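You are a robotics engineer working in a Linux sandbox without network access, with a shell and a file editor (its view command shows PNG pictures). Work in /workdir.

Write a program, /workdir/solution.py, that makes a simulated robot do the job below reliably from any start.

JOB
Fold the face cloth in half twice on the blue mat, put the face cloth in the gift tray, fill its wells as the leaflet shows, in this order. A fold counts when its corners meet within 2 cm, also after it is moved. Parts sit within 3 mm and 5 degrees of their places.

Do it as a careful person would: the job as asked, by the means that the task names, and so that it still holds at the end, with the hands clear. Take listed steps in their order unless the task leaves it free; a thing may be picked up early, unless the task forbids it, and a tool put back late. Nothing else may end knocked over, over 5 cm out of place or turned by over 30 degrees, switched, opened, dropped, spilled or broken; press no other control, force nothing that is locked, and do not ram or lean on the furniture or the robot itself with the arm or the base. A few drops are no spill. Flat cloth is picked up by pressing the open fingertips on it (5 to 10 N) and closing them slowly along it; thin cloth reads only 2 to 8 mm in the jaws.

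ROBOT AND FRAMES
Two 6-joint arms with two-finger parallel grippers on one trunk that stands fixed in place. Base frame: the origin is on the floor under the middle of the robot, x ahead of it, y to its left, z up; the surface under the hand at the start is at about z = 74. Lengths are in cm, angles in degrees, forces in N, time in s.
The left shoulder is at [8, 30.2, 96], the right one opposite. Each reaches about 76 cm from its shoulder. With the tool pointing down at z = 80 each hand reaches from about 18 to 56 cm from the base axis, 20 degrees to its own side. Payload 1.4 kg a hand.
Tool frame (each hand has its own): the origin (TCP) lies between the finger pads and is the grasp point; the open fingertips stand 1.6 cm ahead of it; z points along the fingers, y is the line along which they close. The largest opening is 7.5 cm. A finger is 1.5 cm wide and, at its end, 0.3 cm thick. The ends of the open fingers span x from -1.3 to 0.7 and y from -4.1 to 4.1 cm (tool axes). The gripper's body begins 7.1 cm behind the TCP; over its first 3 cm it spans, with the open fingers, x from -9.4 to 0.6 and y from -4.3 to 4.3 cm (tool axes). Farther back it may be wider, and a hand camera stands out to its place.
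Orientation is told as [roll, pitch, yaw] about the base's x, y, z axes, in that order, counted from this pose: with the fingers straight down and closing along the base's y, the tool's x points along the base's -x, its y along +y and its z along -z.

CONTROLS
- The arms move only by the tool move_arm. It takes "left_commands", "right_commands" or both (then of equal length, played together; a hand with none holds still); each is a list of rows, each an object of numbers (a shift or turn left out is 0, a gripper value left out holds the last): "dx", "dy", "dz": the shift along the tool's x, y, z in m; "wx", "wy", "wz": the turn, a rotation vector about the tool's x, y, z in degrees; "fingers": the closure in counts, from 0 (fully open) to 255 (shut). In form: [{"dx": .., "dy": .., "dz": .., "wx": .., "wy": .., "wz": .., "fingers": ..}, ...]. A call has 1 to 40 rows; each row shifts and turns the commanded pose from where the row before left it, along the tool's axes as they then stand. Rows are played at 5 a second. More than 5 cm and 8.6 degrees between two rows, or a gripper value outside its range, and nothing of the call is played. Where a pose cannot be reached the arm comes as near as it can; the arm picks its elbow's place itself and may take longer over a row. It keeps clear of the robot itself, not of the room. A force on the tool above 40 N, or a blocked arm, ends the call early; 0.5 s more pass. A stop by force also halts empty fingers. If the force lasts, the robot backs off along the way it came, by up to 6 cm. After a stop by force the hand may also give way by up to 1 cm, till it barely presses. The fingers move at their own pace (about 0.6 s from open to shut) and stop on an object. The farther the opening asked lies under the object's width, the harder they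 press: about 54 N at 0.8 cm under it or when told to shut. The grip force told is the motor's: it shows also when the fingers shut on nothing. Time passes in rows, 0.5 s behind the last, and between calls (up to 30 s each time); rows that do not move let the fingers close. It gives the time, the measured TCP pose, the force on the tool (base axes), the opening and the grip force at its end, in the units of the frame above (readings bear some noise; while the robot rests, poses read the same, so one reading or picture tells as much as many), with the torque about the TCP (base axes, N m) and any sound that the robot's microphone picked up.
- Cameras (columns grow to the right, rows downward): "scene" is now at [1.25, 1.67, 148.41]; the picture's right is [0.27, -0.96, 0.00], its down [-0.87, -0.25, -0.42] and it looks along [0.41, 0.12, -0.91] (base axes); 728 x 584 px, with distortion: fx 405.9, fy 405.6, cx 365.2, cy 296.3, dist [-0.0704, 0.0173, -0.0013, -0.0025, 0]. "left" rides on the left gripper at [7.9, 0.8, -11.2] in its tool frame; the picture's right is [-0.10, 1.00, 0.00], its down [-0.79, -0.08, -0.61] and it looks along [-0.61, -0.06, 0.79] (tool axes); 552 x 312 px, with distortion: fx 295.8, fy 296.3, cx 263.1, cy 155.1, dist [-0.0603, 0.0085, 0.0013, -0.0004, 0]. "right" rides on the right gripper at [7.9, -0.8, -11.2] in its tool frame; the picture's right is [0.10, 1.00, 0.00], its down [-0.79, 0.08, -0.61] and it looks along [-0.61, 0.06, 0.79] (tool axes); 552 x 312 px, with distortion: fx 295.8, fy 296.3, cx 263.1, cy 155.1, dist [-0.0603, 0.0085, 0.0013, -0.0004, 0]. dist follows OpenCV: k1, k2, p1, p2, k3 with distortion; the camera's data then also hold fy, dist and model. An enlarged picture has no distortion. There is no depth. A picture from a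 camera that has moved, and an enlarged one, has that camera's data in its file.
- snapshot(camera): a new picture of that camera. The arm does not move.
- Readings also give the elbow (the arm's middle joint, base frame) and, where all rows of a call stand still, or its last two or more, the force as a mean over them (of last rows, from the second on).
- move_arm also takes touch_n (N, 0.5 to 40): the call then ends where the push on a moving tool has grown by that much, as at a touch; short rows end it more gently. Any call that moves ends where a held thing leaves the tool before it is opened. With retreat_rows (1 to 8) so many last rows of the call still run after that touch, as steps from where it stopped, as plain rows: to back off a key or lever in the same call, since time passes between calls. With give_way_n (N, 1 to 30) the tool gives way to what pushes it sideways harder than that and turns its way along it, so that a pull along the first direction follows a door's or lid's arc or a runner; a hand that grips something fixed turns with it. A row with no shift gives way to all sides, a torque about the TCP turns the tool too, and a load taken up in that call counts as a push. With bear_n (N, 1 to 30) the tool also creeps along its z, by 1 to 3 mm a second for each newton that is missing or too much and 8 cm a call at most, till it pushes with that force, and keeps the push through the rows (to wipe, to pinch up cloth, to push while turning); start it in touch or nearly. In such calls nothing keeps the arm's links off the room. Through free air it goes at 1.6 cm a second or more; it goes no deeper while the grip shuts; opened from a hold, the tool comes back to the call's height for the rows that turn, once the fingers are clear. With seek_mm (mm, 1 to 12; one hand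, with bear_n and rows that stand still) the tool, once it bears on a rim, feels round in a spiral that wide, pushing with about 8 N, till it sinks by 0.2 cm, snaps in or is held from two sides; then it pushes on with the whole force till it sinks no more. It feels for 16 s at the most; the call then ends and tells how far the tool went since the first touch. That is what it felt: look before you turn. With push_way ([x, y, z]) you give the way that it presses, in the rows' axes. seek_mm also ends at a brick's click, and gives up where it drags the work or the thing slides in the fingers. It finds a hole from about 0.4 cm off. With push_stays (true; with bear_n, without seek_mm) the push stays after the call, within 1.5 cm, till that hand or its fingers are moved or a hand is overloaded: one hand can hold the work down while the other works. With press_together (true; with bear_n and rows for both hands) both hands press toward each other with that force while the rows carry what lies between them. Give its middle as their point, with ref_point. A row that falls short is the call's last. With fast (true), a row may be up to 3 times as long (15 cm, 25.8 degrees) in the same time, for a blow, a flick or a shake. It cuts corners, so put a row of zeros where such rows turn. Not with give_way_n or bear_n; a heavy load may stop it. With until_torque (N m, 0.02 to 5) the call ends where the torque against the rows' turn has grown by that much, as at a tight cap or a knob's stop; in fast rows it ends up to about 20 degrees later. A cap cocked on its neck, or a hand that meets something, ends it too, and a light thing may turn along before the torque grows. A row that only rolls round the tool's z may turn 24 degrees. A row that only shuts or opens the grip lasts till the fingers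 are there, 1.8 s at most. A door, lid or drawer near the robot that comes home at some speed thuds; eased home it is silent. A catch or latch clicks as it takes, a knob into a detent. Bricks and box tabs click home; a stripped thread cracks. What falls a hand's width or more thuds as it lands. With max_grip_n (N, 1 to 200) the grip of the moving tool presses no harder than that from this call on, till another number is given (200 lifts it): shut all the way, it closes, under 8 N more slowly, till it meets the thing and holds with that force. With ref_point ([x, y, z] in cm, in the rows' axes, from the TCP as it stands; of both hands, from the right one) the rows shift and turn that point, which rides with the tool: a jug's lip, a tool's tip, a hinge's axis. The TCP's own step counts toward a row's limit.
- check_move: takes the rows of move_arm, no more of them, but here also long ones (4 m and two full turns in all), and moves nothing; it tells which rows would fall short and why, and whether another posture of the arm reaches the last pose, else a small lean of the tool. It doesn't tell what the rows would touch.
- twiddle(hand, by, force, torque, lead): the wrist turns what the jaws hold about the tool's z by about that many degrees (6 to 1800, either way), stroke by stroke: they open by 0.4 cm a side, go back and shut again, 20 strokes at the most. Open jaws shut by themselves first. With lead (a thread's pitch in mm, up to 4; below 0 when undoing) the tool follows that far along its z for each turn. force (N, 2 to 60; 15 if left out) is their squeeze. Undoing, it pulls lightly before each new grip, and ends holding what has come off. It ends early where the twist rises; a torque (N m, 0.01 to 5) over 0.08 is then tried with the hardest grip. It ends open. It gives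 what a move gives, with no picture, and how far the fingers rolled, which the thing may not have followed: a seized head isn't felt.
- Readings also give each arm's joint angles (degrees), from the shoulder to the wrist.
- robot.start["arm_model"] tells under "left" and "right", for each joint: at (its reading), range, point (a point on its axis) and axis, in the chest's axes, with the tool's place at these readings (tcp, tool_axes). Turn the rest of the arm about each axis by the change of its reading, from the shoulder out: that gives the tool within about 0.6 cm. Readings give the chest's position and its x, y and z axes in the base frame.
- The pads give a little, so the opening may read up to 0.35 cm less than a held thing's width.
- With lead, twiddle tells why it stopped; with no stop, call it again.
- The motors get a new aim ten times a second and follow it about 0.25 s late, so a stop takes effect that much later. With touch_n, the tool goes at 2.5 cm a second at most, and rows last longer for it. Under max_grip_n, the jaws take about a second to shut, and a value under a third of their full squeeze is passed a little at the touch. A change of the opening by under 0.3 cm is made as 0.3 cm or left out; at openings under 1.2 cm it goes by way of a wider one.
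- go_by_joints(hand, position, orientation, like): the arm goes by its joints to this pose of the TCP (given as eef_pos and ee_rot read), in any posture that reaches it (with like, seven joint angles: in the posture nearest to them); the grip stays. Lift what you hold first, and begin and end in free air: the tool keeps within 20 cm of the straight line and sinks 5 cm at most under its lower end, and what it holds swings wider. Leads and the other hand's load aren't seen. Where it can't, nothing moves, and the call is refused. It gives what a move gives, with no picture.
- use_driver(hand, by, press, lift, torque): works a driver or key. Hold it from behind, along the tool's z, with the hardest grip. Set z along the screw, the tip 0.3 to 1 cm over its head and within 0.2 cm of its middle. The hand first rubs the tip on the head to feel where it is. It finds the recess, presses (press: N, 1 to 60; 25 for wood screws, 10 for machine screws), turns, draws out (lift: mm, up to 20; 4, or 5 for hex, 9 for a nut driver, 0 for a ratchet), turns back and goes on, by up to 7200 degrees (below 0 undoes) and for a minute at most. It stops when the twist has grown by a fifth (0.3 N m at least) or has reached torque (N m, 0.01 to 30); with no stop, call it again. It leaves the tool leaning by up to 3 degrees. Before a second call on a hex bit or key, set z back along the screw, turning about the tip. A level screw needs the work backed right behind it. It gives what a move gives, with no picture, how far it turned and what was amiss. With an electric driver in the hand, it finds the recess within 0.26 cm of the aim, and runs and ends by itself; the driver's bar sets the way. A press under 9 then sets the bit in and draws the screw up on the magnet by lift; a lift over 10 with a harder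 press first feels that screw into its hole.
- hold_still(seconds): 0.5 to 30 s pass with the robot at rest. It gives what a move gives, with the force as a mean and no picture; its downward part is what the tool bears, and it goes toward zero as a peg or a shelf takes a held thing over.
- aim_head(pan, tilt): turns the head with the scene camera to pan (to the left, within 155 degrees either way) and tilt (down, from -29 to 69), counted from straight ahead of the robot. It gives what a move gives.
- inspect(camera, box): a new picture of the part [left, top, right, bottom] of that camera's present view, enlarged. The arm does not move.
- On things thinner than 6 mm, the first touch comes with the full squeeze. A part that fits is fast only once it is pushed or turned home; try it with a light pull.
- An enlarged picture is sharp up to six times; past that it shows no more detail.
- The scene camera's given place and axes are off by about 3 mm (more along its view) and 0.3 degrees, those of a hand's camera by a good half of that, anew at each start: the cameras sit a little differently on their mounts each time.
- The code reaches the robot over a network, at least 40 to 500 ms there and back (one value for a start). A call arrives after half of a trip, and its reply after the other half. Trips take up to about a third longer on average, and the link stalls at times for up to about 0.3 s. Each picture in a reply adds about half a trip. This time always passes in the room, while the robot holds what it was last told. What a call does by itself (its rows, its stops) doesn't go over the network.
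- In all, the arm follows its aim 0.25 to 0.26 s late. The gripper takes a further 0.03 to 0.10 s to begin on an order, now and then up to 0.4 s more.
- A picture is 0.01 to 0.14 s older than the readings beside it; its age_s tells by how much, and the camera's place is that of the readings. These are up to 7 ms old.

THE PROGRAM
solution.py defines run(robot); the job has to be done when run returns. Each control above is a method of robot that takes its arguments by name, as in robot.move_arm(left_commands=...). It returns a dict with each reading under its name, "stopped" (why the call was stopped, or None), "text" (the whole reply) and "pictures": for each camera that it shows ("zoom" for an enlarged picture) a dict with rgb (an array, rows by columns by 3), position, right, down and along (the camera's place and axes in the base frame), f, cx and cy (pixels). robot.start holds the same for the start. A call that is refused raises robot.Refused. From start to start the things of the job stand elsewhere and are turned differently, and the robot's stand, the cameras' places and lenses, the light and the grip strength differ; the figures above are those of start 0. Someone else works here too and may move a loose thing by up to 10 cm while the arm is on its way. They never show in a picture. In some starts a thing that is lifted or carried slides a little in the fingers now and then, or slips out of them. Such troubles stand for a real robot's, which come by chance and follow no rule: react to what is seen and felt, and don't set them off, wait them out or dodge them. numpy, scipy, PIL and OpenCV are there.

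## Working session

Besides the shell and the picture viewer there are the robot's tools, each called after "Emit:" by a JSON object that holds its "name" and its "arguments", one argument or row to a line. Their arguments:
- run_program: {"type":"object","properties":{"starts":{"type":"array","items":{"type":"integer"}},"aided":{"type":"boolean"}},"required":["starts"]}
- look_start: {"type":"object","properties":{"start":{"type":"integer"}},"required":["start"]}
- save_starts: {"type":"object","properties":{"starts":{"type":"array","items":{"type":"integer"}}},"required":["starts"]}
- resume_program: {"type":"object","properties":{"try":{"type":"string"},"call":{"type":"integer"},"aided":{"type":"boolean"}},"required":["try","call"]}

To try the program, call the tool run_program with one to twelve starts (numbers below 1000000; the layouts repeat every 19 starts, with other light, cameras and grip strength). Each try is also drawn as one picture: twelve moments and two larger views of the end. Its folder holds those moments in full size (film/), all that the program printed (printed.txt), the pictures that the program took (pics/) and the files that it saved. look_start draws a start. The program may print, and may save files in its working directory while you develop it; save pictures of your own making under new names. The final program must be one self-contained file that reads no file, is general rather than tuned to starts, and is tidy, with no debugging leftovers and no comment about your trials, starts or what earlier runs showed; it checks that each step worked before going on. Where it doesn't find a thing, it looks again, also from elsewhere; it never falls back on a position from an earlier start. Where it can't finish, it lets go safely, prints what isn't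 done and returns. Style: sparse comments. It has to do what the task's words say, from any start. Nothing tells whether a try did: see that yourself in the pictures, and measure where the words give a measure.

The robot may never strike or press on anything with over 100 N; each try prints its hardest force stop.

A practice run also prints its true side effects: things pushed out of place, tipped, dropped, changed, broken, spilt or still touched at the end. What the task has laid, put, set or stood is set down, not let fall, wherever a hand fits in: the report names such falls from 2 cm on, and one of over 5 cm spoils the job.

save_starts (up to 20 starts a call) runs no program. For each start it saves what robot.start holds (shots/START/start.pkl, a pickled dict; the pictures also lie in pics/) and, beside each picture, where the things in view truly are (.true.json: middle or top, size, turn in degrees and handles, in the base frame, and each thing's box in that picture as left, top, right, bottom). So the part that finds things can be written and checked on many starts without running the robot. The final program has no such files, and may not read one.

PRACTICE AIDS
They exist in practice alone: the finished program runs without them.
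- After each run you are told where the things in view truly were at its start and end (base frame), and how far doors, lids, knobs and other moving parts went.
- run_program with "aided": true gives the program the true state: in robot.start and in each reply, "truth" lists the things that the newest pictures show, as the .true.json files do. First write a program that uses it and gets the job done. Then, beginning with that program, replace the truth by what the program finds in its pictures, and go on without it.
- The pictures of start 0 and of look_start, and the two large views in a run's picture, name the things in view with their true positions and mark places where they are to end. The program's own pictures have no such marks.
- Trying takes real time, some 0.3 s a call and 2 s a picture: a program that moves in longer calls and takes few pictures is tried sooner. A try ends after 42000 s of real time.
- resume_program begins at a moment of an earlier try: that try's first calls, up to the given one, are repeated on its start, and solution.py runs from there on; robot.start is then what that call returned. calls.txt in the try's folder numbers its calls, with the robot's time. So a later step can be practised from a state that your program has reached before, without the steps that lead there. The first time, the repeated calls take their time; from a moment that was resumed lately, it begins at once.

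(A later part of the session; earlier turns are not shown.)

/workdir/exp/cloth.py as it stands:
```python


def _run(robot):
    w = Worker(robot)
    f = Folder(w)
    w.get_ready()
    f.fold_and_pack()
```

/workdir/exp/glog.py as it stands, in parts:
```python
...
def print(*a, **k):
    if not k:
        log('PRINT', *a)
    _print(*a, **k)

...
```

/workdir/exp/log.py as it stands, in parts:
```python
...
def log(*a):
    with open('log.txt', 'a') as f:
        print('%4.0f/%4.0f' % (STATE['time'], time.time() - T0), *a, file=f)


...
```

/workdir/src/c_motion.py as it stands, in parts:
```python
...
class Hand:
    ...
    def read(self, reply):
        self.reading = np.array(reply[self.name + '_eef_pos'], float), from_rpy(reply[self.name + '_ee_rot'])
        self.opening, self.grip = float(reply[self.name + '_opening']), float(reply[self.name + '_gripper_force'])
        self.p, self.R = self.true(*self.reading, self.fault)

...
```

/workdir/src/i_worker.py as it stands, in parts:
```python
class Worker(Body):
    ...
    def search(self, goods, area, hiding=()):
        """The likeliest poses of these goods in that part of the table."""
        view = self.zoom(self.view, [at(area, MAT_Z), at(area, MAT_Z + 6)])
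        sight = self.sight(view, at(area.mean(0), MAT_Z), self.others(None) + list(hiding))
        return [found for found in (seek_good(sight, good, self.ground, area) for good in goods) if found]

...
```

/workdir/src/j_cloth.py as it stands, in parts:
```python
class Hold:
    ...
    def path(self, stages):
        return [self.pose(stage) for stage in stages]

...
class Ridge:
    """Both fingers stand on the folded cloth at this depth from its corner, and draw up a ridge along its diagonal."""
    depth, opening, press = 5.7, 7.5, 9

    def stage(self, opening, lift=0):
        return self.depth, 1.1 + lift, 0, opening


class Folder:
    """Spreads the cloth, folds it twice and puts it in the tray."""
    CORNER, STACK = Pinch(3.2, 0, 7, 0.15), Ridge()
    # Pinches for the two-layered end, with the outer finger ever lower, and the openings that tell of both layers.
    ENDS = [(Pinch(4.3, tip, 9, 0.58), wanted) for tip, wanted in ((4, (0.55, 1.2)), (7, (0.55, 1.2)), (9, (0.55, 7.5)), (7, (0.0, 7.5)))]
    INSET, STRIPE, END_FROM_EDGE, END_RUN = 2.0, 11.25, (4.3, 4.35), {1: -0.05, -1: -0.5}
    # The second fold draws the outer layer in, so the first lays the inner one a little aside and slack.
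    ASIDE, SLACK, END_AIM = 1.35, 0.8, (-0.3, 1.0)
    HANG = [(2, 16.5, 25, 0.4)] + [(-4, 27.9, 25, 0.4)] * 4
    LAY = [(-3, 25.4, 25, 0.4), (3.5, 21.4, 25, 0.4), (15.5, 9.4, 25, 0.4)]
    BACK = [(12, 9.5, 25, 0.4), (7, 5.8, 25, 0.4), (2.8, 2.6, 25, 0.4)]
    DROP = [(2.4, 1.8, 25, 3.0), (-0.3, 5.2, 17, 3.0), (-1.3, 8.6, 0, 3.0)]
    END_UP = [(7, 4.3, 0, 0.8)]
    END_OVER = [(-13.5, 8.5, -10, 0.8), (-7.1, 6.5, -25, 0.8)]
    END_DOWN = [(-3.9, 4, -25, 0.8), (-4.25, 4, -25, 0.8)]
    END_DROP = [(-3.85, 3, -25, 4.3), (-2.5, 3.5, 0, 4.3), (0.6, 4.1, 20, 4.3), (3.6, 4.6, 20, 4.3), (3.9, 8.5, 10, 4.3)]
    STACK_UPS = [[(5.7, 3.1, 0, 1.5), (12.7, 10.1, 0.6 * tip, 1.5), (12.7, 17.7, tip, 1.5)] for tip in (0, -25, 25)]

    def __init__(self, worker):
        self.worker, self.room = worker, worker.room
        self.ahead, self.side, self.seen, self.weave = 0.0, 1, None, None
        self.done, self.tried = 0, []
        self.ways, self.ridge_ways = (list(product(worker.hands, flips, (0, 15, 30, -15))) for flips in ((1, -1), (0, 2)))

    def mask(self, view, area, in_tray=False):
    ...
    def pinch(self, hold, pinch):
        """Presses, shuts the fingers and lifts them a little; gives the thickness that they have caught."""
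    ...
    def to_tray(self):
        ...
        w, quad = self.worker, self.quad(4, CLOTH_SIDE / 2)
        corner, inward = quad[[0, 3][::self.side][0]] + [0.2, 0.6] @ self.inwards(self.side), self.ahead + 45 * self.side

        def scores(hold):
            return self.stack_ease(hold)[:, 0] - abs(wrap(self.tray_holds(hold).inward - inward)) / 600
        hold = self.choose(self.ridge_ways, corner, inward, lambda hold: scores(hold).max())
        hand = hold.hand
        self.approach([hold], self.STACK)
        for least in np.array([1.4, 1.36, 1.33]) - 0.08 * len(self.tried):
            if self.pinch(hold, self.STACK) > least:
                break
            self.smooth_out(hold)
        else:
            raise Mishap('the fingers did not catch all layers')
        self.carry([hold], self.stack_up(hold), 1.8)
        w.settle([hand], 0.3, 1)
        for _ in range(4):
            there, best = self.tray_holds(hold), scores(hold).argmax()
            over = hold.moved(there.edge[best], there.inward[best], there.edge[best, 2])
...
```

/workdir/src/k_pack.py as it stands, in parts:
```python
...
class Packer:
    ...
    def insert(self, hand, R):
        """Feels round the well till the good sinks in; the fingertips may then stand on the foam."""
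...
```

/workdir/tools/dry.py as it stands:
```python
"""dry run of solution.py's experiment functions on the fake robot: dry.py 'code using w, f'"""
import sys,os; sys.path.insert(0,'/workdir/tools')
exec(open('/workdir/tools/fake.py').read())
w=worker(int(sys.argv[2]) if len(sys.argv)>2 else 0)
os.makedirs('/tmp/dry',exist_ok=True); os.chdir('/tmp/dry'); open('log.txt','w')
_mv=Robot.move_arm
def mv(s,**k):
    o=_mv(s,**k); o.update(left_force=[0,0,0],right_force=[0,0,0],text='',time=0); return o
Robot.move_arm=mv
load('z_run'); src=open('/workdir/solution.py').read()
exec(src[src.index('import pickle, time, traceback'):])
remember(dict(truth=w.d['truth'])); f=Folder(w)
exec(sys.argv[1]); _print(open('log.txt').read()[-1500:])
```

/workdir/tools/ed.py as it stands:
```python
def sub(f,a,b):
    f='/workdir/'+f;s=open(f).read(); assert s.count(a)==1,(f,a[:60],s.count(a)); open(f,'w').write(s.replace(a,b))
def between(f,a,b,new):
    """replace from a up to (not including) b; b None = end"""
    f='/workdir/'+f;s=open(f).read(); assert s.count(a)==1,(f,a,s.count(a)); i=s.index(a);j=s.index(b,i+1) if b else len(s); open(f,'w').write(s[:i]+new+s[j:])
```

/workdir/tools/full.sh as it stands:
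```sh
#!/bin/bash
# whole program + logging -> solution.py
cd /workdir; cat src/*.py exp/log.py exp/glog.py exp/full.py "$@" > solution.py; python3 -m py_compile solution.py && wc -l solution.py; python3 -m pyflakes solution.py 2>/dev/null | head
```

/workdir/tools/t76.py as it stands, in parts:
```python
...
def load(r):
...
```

```bash
cd /workdir && f=data/r046_443/log.txt; a=$(grep -n "plan_spread" $f | head -1 | cut -d: -f1); b=$(grep -n "== fold_twice" $f | cut -d: -f1); sed -n "${a},${b}p" $f | grep -v "wood\|> " | cut -c1-235 | sed 's/ e\[[^]]*\]//g; s/Fz[-0-9]* //g'; cat src/g_clothsee.py | sed -n '95,160p'
```

```text
  60/ 205 < plan_spread (array([31.5,  7.8]), np.float64(0.0), [20, 10], np.int64(1))
  81/ 231    1r  r[ 25.5 -43.7  98. ] o4.10 [[39.0,21.3,74.7],[33.6,13.0,74.3],[41.7,-0.3,74.3],[46.5,21.3,74.5]] o0.33 t79.9
  86/ 237    18r  r[41.6  1.6 79.9] o4.10 [[39.0,21.3,74.7],[33.6,13.0,74.3],[41.7,-0.3,74.3],[46.5,21.3,74.5]] o0.33 t79.9
  87/ 239    1r  l[-8.9 59.8 98.7] o4.10 [[39.0,21.3,74.7],[33.6,13.0,74.3],[41.7,-0.3,74.3],[46.5,21.3,74.5]] o0.33 t79.9
  95/ 251    36r  l[45.9 19.5 79.7] o4.10 [[39.0,21.3,74.7],[33.6,13.0,74.3],[41.7,-0.3,74.3],[46.5,21.3,74.5]] o0.33 t79.9
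  95/ 253 < unmoved True
  95/ 260 < tray_moved False
  95/ 261     sighted right -0.43 [43.4  1.1 74. ] 127 lean 20
  98/ 263    1r  r[41.4  1.8 77.2] o4.10 [[39.0,21.3,74.7],[33.6,13.0,74.3],[41.7,-0.3,74.3],[46.5,21.3,74.5]] o0.33 t79.9
  99/ 266    1r  r[41.9  1.9 76.7] o4.10 [[39.0,21.3,74.7],[33.6,13.0,74.3],[41.7,-0.2,74.3],[46.5,21.3,74.5]] o0.32 t79.9
 100/ 270    1r  r[42.1  2.1 76.9] o4.10 [[39.0,21.3,74.7],[33.6,13.0,74.3],[41.8,0.0,74.3],[46.5,21.3,74.5]] o0.32 t79.9
 100/ 274    1r  r[42.   2.  76.8] o4.10 [[39.0,21.3,74.7],[33.6,13.0,74.3],[41.8,-0.1,74.3],[46.5,21.3,74.5]] o0.32 t79.9
 102/ 286    7r bear_n  r[42.   2.  76.6] o4.10 [[39.0,21.3,74.7],[33.6,13.0,74.3],[41.8,-0.1,74.3],[46.5,21.3,74.5]] o0.32 t79.9
 104/ 298    7r bear_n  r[41.9  2.  76.5] o4.09 [[39.0,21.3,74.7],[33.6,13.0,74.3],[41.8,-0.1,74.3],[46.5,21.3,74.5]] o0.32 t79.9
 110/ 333    10r max_grip_n bear_n  r[41.3  3.4 76.5] o0.38 [[39.0,21.3,74.7],[33.6,13.0,74.3],[40.9,1.9,74.3],[46.5,21.3,74.5]] o0.31 t79.8
 111/ 339    1r  r[40.9  3.3 77.3] o0.36 [[39.0,21.3,74.7],[33.6,13.0,74.3],[40.4,1.9,74.9],[46.5,21.3,74.5]] o0.31 t79.8
 111/ 339 < pinch True
 111/ 341     sighted left -0.39 [47.1 19.5 74. ] -168 lean 20
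 112/ 345    1r  l[45.6 19.3 77.1] o4.10 [[39.0,21.3,74.7],[33.6,13.0,74.3],[40.4,1.9,74.9],[46.5,21.3,74.5]] o0.31 t79.8
 113/ 350    1r  l[45.2 19.7 76.6] o4.10 [[39.0,21.4,74.6],[33.6,13.0,74.3],[40.4,1.9,74.9],[46.5,21.3,74.5]] o0.31 t79.8
 114/ 356    1r  l[45.6 19.8 76.9] o4.10 [[39.0,21.4,74.6],[33.6,13.0,74.3],[40.4,1.9,74.9],[46.6,21.3,74.5]] o0.31 t79.8
 114/ 361    1r  l[45.4 19.8 76.8] o4.10 [[39.0,21.4,74.6],[33.6,13.0,74.3],[40.4,1.9,74.9],[46.6,21.3,74.5]] o0.31 t79.8
 116/ 372    7r bear_n  l[45.4 19.8 76.2] o4.10 [[38.9,21.4,74.5],[33.6,13.0,74.3],[40.4,1.9,74.9],[46.6,21.3,74.6]] o0.31 t79.8
 118/ 385    7r bear_n  l[45.4 19.7 75.7] o4.10 [[38.8,21.4,74.5],[33.6,13.0,74.3],[40.4,1.9,75.0],[46.6,21.3,74.6]] o0.32 t79.8
 121/ 409    10r max_grip_n bear_n  l[44.2 19.2 75.7] o0.40 [[38.8,21.4,74.4],[33.6,13.0,74.3],[40.4,2.0,75.0],[45.7,20.5,74.3]] o0.31 t79.8
 122/ 417    1r  l[43.5 19.3 76.6] o0.40 [[38.3,21.8,74.6],[33.6,13.0,74.3],[40.4,2.0,75.0],[44.8,20.5,74.9]] o0.30 t79.8
 122/ 417 < pinch True
 123/ 424    2r  r[40.6  3.1 81.4] o0.36 l[43.3 19.5 81.3] o0.40 [[39.0,21.3,74.4],[33.6,13.0,74.3],[39.9,1.9,79.0],[44.4,20.6,79.6]] o0.31 t80.9
 124/ 431    1r  r[41.   3.2 82.1] o0.36 l[44.  19.5 82.2] o0.40 [[39.1,21.3,74.5],[33.6,13.0,74.3],[40.3,2.0,79.6],[45.2,20.6,80.5]] o0.32 t81.8
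 128/ 467    17r  r[ 27.1  -4.4 103.9] o0.34 l[ 27.   19.7 104. ] o0.38 [[30.1,23.6,77.6],[29.6,-3.0,76.8],[27.6,-5.5,101.7],[28.7,21.2,103.0]] o0.15 t103.9
 128/ 484 < tray_moved False
 134/ 522    20r  r[46.3 -4.5 85.4] o0.34 l[46.2 19.9 85.2] o0.38 [[29.8,23.3,74.3],[28.9,-3.9,74.4],[46.6,-5.6,83.4],[48.1,21.1,84.3]] o0.70 t85.3
 134/ 525 < laid_corners [[29.  -3.6] [30.  23.4]]
 139/ 555    14r  r[31.2 -3.2 79. ] o0.34 l[32.  20.4 78.7] o0.38 [[29.7,23.3,74.3],[28.9,-3.9,74.4],[31.9,-4.7,76.9],[34.3,21.7,77.8]] o0.51 t78.9
 139/ 563    1r  r[31.3 -3.3 78.5] o0.34 l[32.  20.4 78.3] o0.38 [[29.7,23.3,74.3],[28.9,-3.9,74.4],[32.0,-4.9,76.5],[34.3,21.7,77.4]] o0.51 t78.5
 140/ 569    1r  r[31.3 -3.5 78.5] o0.34 l[32.1 20.4 78.3] o0.38 [[29.7,23.3,74.3],[28.9,-3.9,74.4],[31.9,-5.0,76.4],[34.4,21.7,77.4]] o0.51 t78.4
 140/ 571 < corner_leads [-0.2  0. ]
 142/ 581    1r  r[30.9 -3.4 77.8] o0.34 l[31.6 20.5 77.7] o0.38 [[29.7,23.3,74.3],[28.9,-3.9,74.4],[31.7,-5.0,75.8],[33.9,21.8,76.8]] o0.51 t77.8
 143/ 587    1r  r[30.9 -3.7 77.7] o3.04 l[31.7 20.6 77.7] o2.99 [[29.7,23.3,74.3],[28.9,-3.9,74.4],[30.0,-4.5,77.4],[31.2,22.4,77.9]] o0.51 t77.9
 144/ 595    6r  r[27.8 -3.5 84.6] o3.04 l[28.6 20.8 84.5] o2.99 [[29.7,23.3,74.3],[28.9,-3.9,74.4],[29.2,-4.8,76.1],[29.8,22.7,75.4]] o0.51 t76.1
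 151/ 607    30r  r[ 25.8 -44.   97.8] o3.04 l[-7.9 59.9 99.1] o2.99 [[29.7,23.3,74.3],[28.9,-3.9,74.4],[29.2,-4.8,76.1],[29.8,22.7,75.4]] o0.51 t76.1
 151/ 609 == fold_once [[29.7,23.3,74.3],[28.9,-3.9,74.4],[29.2,-4.8,76.1],[29.8,22.7,75.4]] o0.51 t76.1 1 2-1(0.3 -0.9) 3-0(0.1 -0.6) max 0.9
 151/ 620 < quad [[28.9 -4.5] [42.2 -4.8] [43.4 22.7] [29.9 23. ]]
 156/ 623    1r  l[-8.1 59.9 99.1] o5.18 [[29.7,23.3,74.3],[28.9,-3.9,74.4],[29.2,-4.8,76.1],[29.8,22.7,75.4]] o0.51 t76.1
 161/ 632    22r  l[34.1 21.2 80. ] o5.18 [[29.7,23.3,74.3],[28.9,-3.9,74.4],[29.2,-4.8,76.1],[29.8,22.7,75.4]] o0.51 t76.1
 161/ 634 < unmoved True
 161/ 636 < tray_moved False
 161/ 637     sighted left 1.04 [34.2 22.9 74. ] -92 lean 0
 162/ 638    1r  l[34.1 22.2 77.3] o5.18 [[29.7,23.3,74.3],[28.9,-3.9,74.4],[29.2,-4.8,76.1],[29.8,22.7,75.4]] o0.51 t76.1
 163/ 640    1r  l[34.  22.4 77.1] o5.18 [[29.7,23.3,74.3],[28.9,-3.9,74.4],[29.2,-4.8,76.1],[29.8,22.7,75.4]] o0.51 t76.1
 165/ 646    7r bear_n  l[34.  22.3 76.5] o5.18 [[29.7,23.3,74.3],[28.9,-3.9,74.4],[29.2,-4.8,76.1],[29.8,22.7,75.4]] o0.51 t76.1
 167/ 655    7r bear_n  l[34.  22.3 75.7] o5.17 [[29.8,23.3,74.3],[28.9,-3.9,74.4],[29.2,-4.8,76.1],[29.9,22.7,75.4]] o0.51 t76.1
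 170/ 679    10r max_grip_n bear_n  l[33.9 20.2 76. ] o0.97 [[31.1,20.1,77.4],[28.9,-3.9,74.4],[29.2,-4.7,76.0],[31.8,20.2,78.5]] o0.47 t78.5
 171/ 686    1r  l[34. 20. 77.] o0.79 [[31.2,19.9,78.5],[28.9,-3.9,74.4],[29.2,-4.7,76.0],[31.9,20.0,79.5]] o0.47 t79.5
 171/ 686 < pinch True
 172/ 696    4r  l[34.  15.4 79.7] o0.79 [[31.1,15.4,81.0],[28.9,-3.9,74.4],[29.2,-4.7,76.1],[31.3,15.3,82.0]] o0.41 t82.0
 175/ 716    11r  l[33.7  1.5 81.9] o0.77 [[29.9,0.5,82.0],[28.9,-3.9,74.4],[29.2,-4.7,76.0],[29.8,0.0,82.7]] o0.26 t82.7
 175/ 717     onto_end -0.73
 176/ 727    4r  l[33.7 -0.6 79.3] o0.77 [[29.8,-1.6,79.2],[28.9,-3.9,74.4],[29.1,-4.7,76.0],[29.6,-2.1,79.9]] o0.26 t80.4
 177/ 732    1r  l[33.3 -0.3 79.4] o0.77 [[29.5,-1.2,79.3],[28.9,-3.9,74.4],[29.1,-4.7,76.0],[29.3,-1.7,80.0]] o0.26 t80.4
 177/ 734 ## weave -0.49 1.54 [[29.5,-1.2,79.3],[28.9,-3.9,74.4],[29.1,-4.7,76.0],[29.3,-1.7,80.0]] o0.26 t80.4
 182/ 761    17r  l[33.3 -1.1 79.7] o0.77 [[29.4,-1.7,79.5],[28.9,-3.9,74.4],[29.1,-4.7,76.0],[29.2,-2.2,80.2]] o0.26 t80.8
 182/ 769    1r  l[33.4 -1.  79.4] o0.77 [[29.4,-1.7,79.4],[28.9,-3.9,74.4],[29.1,-4.7,76.0],[29.2,-2.2,80.0]] o0.26 t80.7
 182/ 771 ## weave -0.91 1.58 [[29.4,-1.7,79.4],[28.9,-3.9,74.4],[29.1,-4.7,76.0],[29.2,-2.2,80.0]] o0.26 t80.7
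 187/ 798    17r  l[34.1 -1.8 79. ] o0.77 [[30.1,-2.8,78.5],[28.9,-3.9,74.4],[29.0,-4.7,75.8],[29.9,-3.1,79.5]] o0.25 t80.5
 188/ 803    1r  l[33.9 -1.7 79.2] o0.77 [[30.0,-2.6,78.8],[28.9,-3.9,74.4],[29.0,-4.7,75.9],[29.9,-2.9,79.9]] o0.25 t80.7
 188/ 808    1r  l[33.4 -1.2 79.3] o0.77 [[29.5,-2.1,78.6],[28.9,-3.9,74.4],[28.9,-4.7,75.8],[29.3,-2.4,79.6]] o0.26 t80.6
 188/ 810 ## weave -0.77 1.30 [[29.5,-2.1,78.6],[28.9,-3.9,74.4],[28.9,-4.7,75.8],[29.3,-2.4,79.6]] o0.26 t80.6
 189/ 817    1r  l[33.3 -1.5 78.7] o0.77 [[29.4,-2.5,78.1],[28.9,-3.9,74.4],[28.9,-4.7,75.8],[29.2,-2.7,79.1]] o0.26 t80.4
 191/ 827    1r  l[33.4 -1.6 78.8] o4.28 [[28.7,-3.2,76.9],[28.9,-3.9,74.4],[28.8,-4.7,75.6],[29.3,-5.2,78.0]] o0.26 t78.7
 194/ 839    11r  l[32.7 -8.1 84.4] o4.28 [[28.6,-3.4,76.3],[28.9,-3.9,74.3],[28.7,-4.7,74.9],[29.2,-6.1,75.6]] o0.28 t77.8
 201/ 854    36r  l[-9.  59.4 99.2] o4.28 [[28.6,-3.4,76.3],[28.9,-3.9,74.3],[28.7,-4.7,74.9],[29.2,-6.1,75.6]] o0.28 t77.8
 201/ 856 == fold_twice [[28.6,-3.4,76.3],[28.9,-3.9,74.3],[28.7,-4.7,74.9],[29.2,-6.1,75.6]] o0.28 t77.8 1 1-0(0.3 -0.5) 2-1(-0.2 -0.8) 3-0(0.7 -2.7) 3-2(0.6 -1.4) max 2.8
        return []
    before, after = outline - np.roll(outline, 8, 0), np.roll(outline, -8, 0) - outline
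    bend = np.degrees(np.arctan2(before[:, 0] * after[:, 1] - before[:, 1] * after[:, 0], (before * after).sum(1)))
    peaks = np.nonzero((bend > 45) & (bend == ndi.maximum_filter1d(bend, 13, mode='wrap')))[0]
    return sorted((Corner(outline, i) for i in peaks), key=lambda c: c.flaw)


def corner_pairs(outline):
    """The right and the left corner of each edge that faces away from the robot, the crispest first."""
    corners = [corner for corner in corners_of(outline) if corner.flaw < 2.2]
    pairs = [(a, b) for a, b in product(corners, corners)
             if a.flaw + b.flaw < 3.3 and 23 < (b.run - a.run) % (0.2 * len(outline)) < 33 and a.p[1] < b.p[1]]
    return sorted(pairs, key=lambda pair: pair[0].flaw + pair[1].flaw)[:3]


def quad_of(outline, ahead):
    """The near right, far right, far left and near left corners of a nearly square-cornered outline, or None."""
    if len(outline) < 100:
        return None
    ahead += wrap(cv2.minAreaRect(outline.astype(np.float32))[2] - ahead, 90)
    sides = []
    for out in ahead + np.array([-90, 0, 90, 180]):
        depth, across = outline @ way(out)[:2], outline @ way(out + 90)[:2]
        middle = abs(across - (across.max() + across.min()) / 2) < 0.38 * np.ptp(across)
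        side = middle & (depth > (depth.max() + depth.min()) / 2)
        if side.sum() < 10:
            return None
        sides.append(fit_line(outline[side]))
    if max(side[2] for side in sides) > 0.8:
        return None
    return np.array([crossing(sides[k - 1], sides[k]) for k in range(4)])


class Weave:
    """The mottled pattern near a corner of the cloth, by which that part is known again when it is turned over."""
    CELL, PATCH, REACH = 0.07, 30, 36
    START, SIZE = np.array([1.2, 5.5]), np.array([90, 75])

    def __init__(self, look, corner, axes):
        self.pattern = self.plan(look, corner, axes, MAT_Z + 0.5, self.REACH)

    def plan(self, look, corner, axes, z, margin):
        """The pattern seen from above, along these axes from the corner; strong edges count for little."""
        cells = np.stack(np.mgrid[-margin:self.SIZE[0] + margin, -margin:self.SIZE[1] + margin], -1)
        points = at(corner + (self.START + self.CELL * cells) @ axes, z)
        view = look(points)
        shade = sample(cv2.GaussianBlur(np.log(view.rgb.mean(-1, np.float32) + 3), (0, 0), 1), view.project(points))
        grain = ndi.gaussian_filter(shade, 0.5) - ndi.gaussian_filter(shade, 2.5)
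        strength = np.sqrt(ndi.gaussian_filter(grain ** 2, 3))
        usual = 1.3 * np.median(strength) + 1e-4
        return (grain * usual / np.maximum(strength, usual) ** 2).astype(np.float32)

    def offset(self, look, corner, axes, z):
        """Where the corner would lie if its part lay flat, along these axes from that place; None if the pattern is not clear."""
        seen, n = self.plan(look, corner, axes, z, 0), self.PATCH
        starts = grid(*(range(0, size - n + 1, n // 2) for size in self.SIZE)).astype(int)
        fits = [cv2.matchTemplate(self.pattern[i:i + n + 2 * self.REACH, j:j + n + 2 * self.REACH], seen[i:i + n, j:j + n], cv2.TM_CCORR)
                for i, j in starts]
        fits, spins = ndi.maximum_filter(np.maximum(fits, 0) ** 2, (1, 3, 3)), np.radians(np.arange(-9, 9.1, 1.5))
        levers, quarter = starts - starts.mean(0), np.array([[0, 1], [-1, 0]])
        totals = [ndi.gaussian_filter(sum(np.roll(fit, -shift, (0, 1)) for fit, shift in zip(fits, (spin * levers @ quarter).round().astype(int))), 1)
                  for spin in spins]
        best, *peak = np.unravel_index(np.argmax(totals), np.shape(totals))
        total = totals[best] - np.median(totals[best])
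        if total.max() > 2 * total.ravel()[dist(grid(*map(range, total.shape)), peak) > 9].max():
            return self.CELL * (self.REACH - np.array(peak)) + spins[best] * (self.START + self.CELL * self.SIZE / 2) @ quarter
```

```bash
cd /workdir && cat > tools/t142.py <<'E'
"""hang over the tray against the change of the bottom corner"""
import sys,re,glob,pickle,numpy as np
sys.path.insert(0,'/workdir/tools')
from t76 import load,mx
np.set_printoptions(precision=1,suppress=True,linewidth=250,floatmode='fixed',sign=' ')
C=lambda l:np.array(eval(re.search(r'\[\[[-\d.,\[\]]+\]\]',l)[0]))
P=lambda l:np.array(re.search(r' [lr]\[([-\d. ]+)\] e',l)[1].split(),float)
out=[]
for r in sorted(sum((glob.glob('/workdir/data/r%s*'%n) for n in sys.argv[1:]),[])):
    L=open(r+'/log.txt').read().split('\n')
    try: o,m,t,side,x=load(r)
    except Exception: continue
    i=[k for k,l in enumerate(L) if '== fold_twice' in l][0];j=[k for k,l in enumerate(L) if '== to_tray' in l][0]
    order=np.argsort(C(L[i])[:,2]);mm=[k for k in range(i,j) if '## over' in L[k]][-1];a=np.radians(float(L[mm].split()[-1]))
    M=np.array([[np.cos(a),np.sin(a),0],[-np.sin(a),np.cos(a),0],[0,0,1]])
    rows=[k for k in range(i,j) if '[[' in L[k] and ' e[' in L[k]]
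    hi=[k for k in rows if k<mm and P(L[k])[2]>88 and float(re.search(r' o(\d\.\d+)',L[k])[1])<2];before=[k for k in rows if k<mm][-1]
    d=(t-m)[1:];f=lambda k:(C(L[k])[order][[0,3]]-P(L[k]))@M.T
    out.append((np.linalg.norm(d.mean(0)),'%s %s  mat-hang z %s  tray-hang %s %s  low %s %s'%(r[-7:],x.split()[:5],f(hi[0])[:,2],*f(hi[-1]),*f(before))))
for v,s in sorted(out): print('%.1f'%v,s.replace("'",'').replace(',',''))
E
python3 tools/t142.py 045 046 047
```

```text
0.0 046_440 [right 0 0 held 1.43]  mat-hang z [-4.1 -1.3]  tray-hang [-5.4  0.8 -2.1] [-3.8 -2.0  0.8]  low [-5.4  0.7 -2.1] [-3.8 -2.2  0.9]
0.0 045_422 [right 0 0 held 1.37]  mat-hang z [-4.8 -1.5]  tray-hang [-5.2  0.9 -2.8] [-4.9 -0.0  0.9]  low [-5.2  0.8 -2.7] [-4.9 -0.2  0.9]
0.1 046_445 [right 0 0 held 1.36]  mat-hang z [-5.6 -2.1]  tray-hang [-6.5  0.7 -3.4] [-6.2  0.1  0.4]  low [-6.4  0.6 -3.4] [-6.0  0.1  0.5]
0.1 047_463 [right 0 0 held 1.32]  mat-hang z [-5.0 -2.3]  tray-hang [-5.2 -0.4 -2.9] [-4.8  1.4  0.1]  low [-5.3 -0.5 -2.9] [-4.9  1.3  0.1]
0.2 045_419 [left 0 -15 held 1.40]  mat-hang z [-2.6  1.1]  tray-hang [-4.6  1.1 -2.6] [-4.3  0.9  1.2]  low [-4.5  0.7 -2.7] [-4.1  0.9  1.1]
0.2 047_462 [right 0 0 held 1.26]  mat-hang z [-5.1 -1.8]  tray-hang [-5.2 -0.4 -3.0] [-4.9  0.3  0.6]  low [-5.1 -1.0 -3.2] [-4.8  0.1  0.6]
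0.2 045_424 [right 0 0 held 1.26]  mat-hang z [-4.1 -1.1]  tray-hang [-5.6  0.1 -1.8] [-4.4  1.2  1.2]  low [-5.5 -0.1 -1.9] [-4.3  1.0  1.2]
0.2 045_426 [right 0 0 held 1.31]  mat-hang z [-4.4 -1.5]  tray-hang [-5.5 -0.3 -2.3] [-5.4  0.0  1.0]  low [-5.5 -0.5 -2.3] [-5.4 -0.0  1.0]
0.2 047_452 [left 0 0 held 1.35]  mat-hang z [-3.2  0.6]  tray-hang [-5.8  0.8 -4.1] [-5.4  1.2  0.7]  low [-5.5  0.7 -4.2] [-5.1  1.2  0.6]
0.3 045_429 [right 0 0 held 1.36]  mat-hang z [-5.6 -1.8]  tray-hang [-3.5  0.0 -5.1] [-5.0  1.9 -1.4]  low [-5.2 -0.4 -3.6] [-5.1  1.8  0.7]
0.3 045_436 [left 0 0 held 1.30]  mat-hang z [-2.7  0.7]  tray-hang [-3.1 -0.1 -5.3] [-4.2  0.3 -1.7]  low [-4.6 -0.6 -3.8] [-4.4  0.5  0.4]
0.3 047_460 [right 0 0 held 1.37]  mat-hang z [-3.4 -0.4]  tray-hang [-5.0  0.8 -1.5] [-4.6  0.5  1.8]  low [-5.0  0.6 -1.5] [-4.6  0.4  1.8]
0.4 046_447 [left 0 0 held 1.29]  mat-hang z [-3.6  1.0]  tray-hang [-3.3  0.2 -5.5] [-4.6  0.2 -1.4]  low [-4.6  0.4 -4.0] [-4.3  0.2  0.9]
0.4 045_418 [right 0 15 held 1.35]  mat-hang z [-4.6 -1.3]  tray-hang [-4.8  1.1 -2.6] [-4.3  1.1  0.5]  low [-4.7  1.0 -2.5] [-4.2  1.0  0.7]
0.4 047_459 [right 0 0 held 1.36]  mat-hang z [-5.9 -1.6]  tray-hang [-5.5  0.4 -4.1] [-4.8  1.4  0.7]  low [-5.4  0.4 -4.1] [-4.9  1.2  0.8]
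0.4 046_442 [right 0 15 held 1.29]  mat-hang z [-4.0 -1.0]  tray-hang [-5.6  0.6 -1.8] [-4.6  0.2  1.1]  low [-5.6  0.6 -2.0] [-4.6  0.2  1.2]
0.5 047_450 [right 0 0 held 1.23]  mat-hang z [-3.7 -1.7]  tray-hang [-5.2  0.4 -1.5] [-4.8  1.2  0.5]  low [-5.0  0.3 -1.6] [-4.6  1.0  0.5]
0.5 045_421 [right 0 0 held 1.26]  mat-hang z [-4.2 -1.4]  tray-hang [-5.4  1.0 -2.3] [-5.2  0.4  1.0]  low [-5.3  0.9 -2.3] [-5.2  0.2  1.1]
0.5 045_435 [left 2 0 held 1.19]  mat-hang z [-3.1  1.7]  tray-hang [-5.8  0.8 -4.2] [-5.4  0.8  1.7]  low [-5.4  0.8 -4.8] [-5.4  0.7  1.7]
0.6 047_453 [left 0 -15 held 1.43]  mat-hang z [-1.7  1.2]  tray-hang [-5.7  0.3 -1.8] [-5.1  0.4  1.2]  low [-5.3  0.2 -1.9] [-4.7  0.3  1.0]
0.7 046_438 [left 0 0 held 1.25]  mat-hang z [-3.9  1.1]  tray-hang [-7.3  0.6 -3.6] [-4.7  0.2  2.9]  low [-5.8  1.4 -4.5] [-5.4  0.2  0.7]
0.8 047_449 [left 0 0 held 1.29]  mat-hang z [-2.0  0.9]  tray-hang [-4.8 -0.9 -2.0] [-3.6  1.3  0.8]  low [-4.6 -1.0 -2.1] [-3.3  1.3  0.8]
0.8 047_454 [left 2 0 held 1.37]  mat-hang z [-3.2  0.7]  tray-hang [-5.4  0.2 -4.0] [-4.4  0.6  0.8]  low [-5.3 -1.2 -4.0] [-4.5  0.6  0.9]
0.9 046_439 [left 2 0 held 1.30]  mat-hang z [-1.5  2.3]  tray-hang [-5.8  1.6 -2.7] [-4.1  0.6  2.2]  low [-5.8  1.5 -2.9] [-4.1  0.4  2.0]
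0.9 046_446 [left 0 0 held 1.27]  mat-hang z [-1.3  1.2]  tray-hang [-5.7  0.2 -3.9] [-4.5  0.0  1.1]  low [-5.6  0.4 -3.9] [-4.5  0.1  1.2]
0.9 045_432 [right 0 0 held 1.33]  mat-hang z [-4.2 -2.0]  tray-hang [-3.7 -3.1 -2.5] [-3.8  2.0  0.1]  low [-4.0 -2.5 -3.3] [-4.0  2.0  0.2]
1.2 045_434 [left 2 15 held 1.22]  mat-hang z [-2.4  1.8]  tray-hang [-5.4  2.2 -3.9] [-5.1  1.9  2.2]  low [-5.8  1.0 -3.8] [-5.3  1.6  2.3]
1.3 046_437 [left 2 15 held 1.14]  mat-hang z [-4.0  2.4]  tray-hang [-5.1  1.1 -4.8] [-4.6 -0.2  2.3]  low [-3.6  1.4 -4.5] [-4.6 -0.3  2.3]
2.2 046_444 [right 0 0 held 1.23]  mat-hang z [-6.7 -1.4]  tray-hang [-6.2  0.5 -4.8] [-5.4  0.0  0.8]  low [-6.0  0.6 -4.4] [-5.4  0.0  0.9]
2.3 047_455 [left 0 0 held 1.17]  mat-hang z [-3.3  1.2]  tray-hang [-3.6  0.4 -6.4] [-4.7 -0.0 -1.5]  low [-5.6  0.1 -4.6] [-4.9  0.3  0.4]
2.4 047_451 [right 0 0 held 1.36]  mat-hang z [-5.0 -1.5]  tray-hang [-5.2 -0.1 -2.7] [-4.5  1.0  0.9]  low [-5.0 -0.2 -2.8] [-4.4  0.8  0.9]
4.8 046_441 [right 0 0 held 1.22]  mat-hang z [-7.5 -1.5]  tray-hang [-4.7 -0.1 -6.0] [-5.1  0.5  1.0]  low [-4.0 -1.2 -4.6] [-5.0  0.3  1.0]
4.9 046_443 [right 0 0 held 1.24]  mat-hang z [-5.7 -2.6]  tray-hang [-5.2 -1.1 -3.7] [-4.3  1.8 -0.3]  low [-4.0 -1.5 -4.3] [-4.4  1.7 -0.2]
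6.1 047_467 [right 0 0 held 1.23]  mat-hang z [-6.5 -2.3]  tray-hang [-1.1  1.4 -7.4] [-4.4  0.9 -1.5]  low [-1.9  2.9 -4.3] [-4.8  0.7  0.6]
8.9 045_431 [right 0 0 held 1.14]  mat-hang z [-18.0  -2.4]  tray-hang [ -1.2   1.5 -18.9] [-6.6  1.6  0.0]  low [ 2.4  1.4 -4.4] [-6.3  1.4  0.0]
12.8 046_448 [right 0 15 held 1.22]  mat-hang z [-18.1   1.2]  tray-hang [  2.8   2.6 -19.0] [-3.6 -0.8  0.3]  low [ 7.1  3.1 -4.5] [-3.8 -0.9  0.4]
```

```bash
cd /workdir && cp -r src old/src_047 && python3 - <<'E'
import sys; sys.path.insert(0,'tools')
from ed import *
f='src/j_cloth.py'
sub(f,"depth, opening, press = 5.7, 7.5, 9","depth, opening, press = 4.8, 7.5, 9")
sub(f,"STACK_UPS = [[(5.7, 3.1, 0, 1.5), (12.7, 10.1, 0.6 * tip, 1.5), (12.7, 17.7, tip, 1.5)] for tip in (0, -25, 25)]",
 "STACK_UPS = [[(4.8, 3.1, 0, 1.5), (11.8, 10.1, 0.6 * tip, 1.5), (11.8, 18.2, tip, 1.5)] for tip in (0, -25, 25)]")
sub(f,"ASIDE, SLACK, END_AIM = 1.35, 0.8, (-0.3, 1.0)","ASIDE, SLACK, END_AIM = 1.45, 0.8, (-0.3, 0.78)")
sub(f,"""        for least in np.array([1.4, 1.36, 1.33]) - 0.08 * len(self.tried):
            if self.pinch(hold, self.STACK) > least:
                break""","""        for least in np.array([1.315, 1.3, 1.27, 1.24]) - 0.06 * (len(self.tried) - 1):
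            self.pinch(hold, self.STACK)
            if hand.opening > least:
                break""")
E
tools/full.sh exp/cloth.py && python3 tools/dry.py "$(cat tools/dry1.txt)" 0 2>&1 | tail -5
```

```text
2610 solution.py
    ~~~~^^^^^^^^^^^^^
  File "<string>", line 25, in <module>
  File "<string>", line 164, in wrapper
  File "j_cloth", line 451, in to_tray
Mishap: the fingers did not catch all layers
```

```bash
cd /workdir && cat tools/dry1.txt; cat tools/dry.py
```

```text
_pn=Folder.pinch;Folder.pinch=lambda s,h,p:_pn(s,h,p)+1;Folder.ENDS=[(Pinch(4.3,4,9,0),(0,7))]
Worker.tray_moved=lambda s,h=():False
w.look=lambda *a:asview(w.d['scene'],View)
Folder.unmoved=lambda s:True
w.snap=lambda h=None:asview(w.d['scene'],View)
L=[]
def lc(s,o,a):
    L[:]=[o+way(a+90*k)[:2]*14 for k in (-1,1)];return np.array(L)
Folder.laid_corners=lc
it=iter([np.array([1.,2.]),np.array([0.,0.]),np.array([1.,1.])])
Folder.corner_leads=lambda s,c:next(it)
f.fold_once();_print('fold1',w.robot.calls,w.robot.rows,f.side,f.ahead,L)
o=way(f.ahead)[:2]
Folder.quad=lambda s,n,l:np.array([L[0],L[0]+15*o,L[1]+15*o,L[1]])
it2=iter([np.array([.5,.5]),np.array([.6,.5])]*19)
_es=Folder.edge_seen
def es(s,*a):
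    _es(s,*a);return next(it2)
Folder.edge_seen=es
_print(f.weave.offset(w.look,L[0],f.inwards(1),76));it3=iter([np.array([1.,0.]),np.array([0.3,.7]),None]);Weave.offset=lambda *a:next(it3)
f.fold_twice();_print('fold2',w.robot.calls,w.robot.rows)
m=np.mean(L,0);a,b=(L[0],m) if f.side>0 else (m,L[1])
Folder.quad=lambda s,n,l:np.array([a,a+15*o,b+15*o,b])
Folder.check_in_tray=lambda s:None
f.to_tray();_print('tray',w.robot.calls,w.robot.rows)
"""dry run of solution.py's experiment functions on the fake robot: dry.py 'code using w, f'"""
import sys,os; sys.path.insert(0,'/workdir/tools')
exec(open('/workdir/tools/fake.py').read())
w=worker(int(sys.argv[2]) if len(sys.argv)>2 else 0)
os.makedirs('/tmp/dry',exist_ok=True); os.chdir('/tmp/dry'); open('log.txt','w')
_mv=Robot.move_arm
def mv(s,**k):
    o=_mv(s,**k); o.update(left_force=[0,0,0],right_force=[0,0,0],text='',time=0); return o
Robot.move_arm=mv
load('z_run'); src=open('/workdir/solution.py').read()
exec(src[src.index('import pickle, time, traceback'):])
remember(dict(truth=w.d['truth'])); f=Folder(w)
exec(sys.argv[1]); _print(open('log.txt').read()[-1500:])
```

```bash
cd /workdir && sed -i '1s/.*/_pn=Folder.pinch;Folder.pinch=lambda s,h,p:(_pn(s,h,p)+1,setattr(h.hand,"opening",1.4 if p is Folder.STACK else .4))[0];Folder.ENDS=[(Pinch(4.3,4,9,0),(0,7))]/' tools/dry1.txt && python3 tools/dry.py "$(cat tools/dry1.txt)" 0 2>&1 | grep "^fold\|^tray\|Error\|Mishap"
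```

```text
fold1 25 247 1 0.0 [array([28.5,  8.8]), array([28.5, 36.8])]
fold2 40 366
tray 58 511
```

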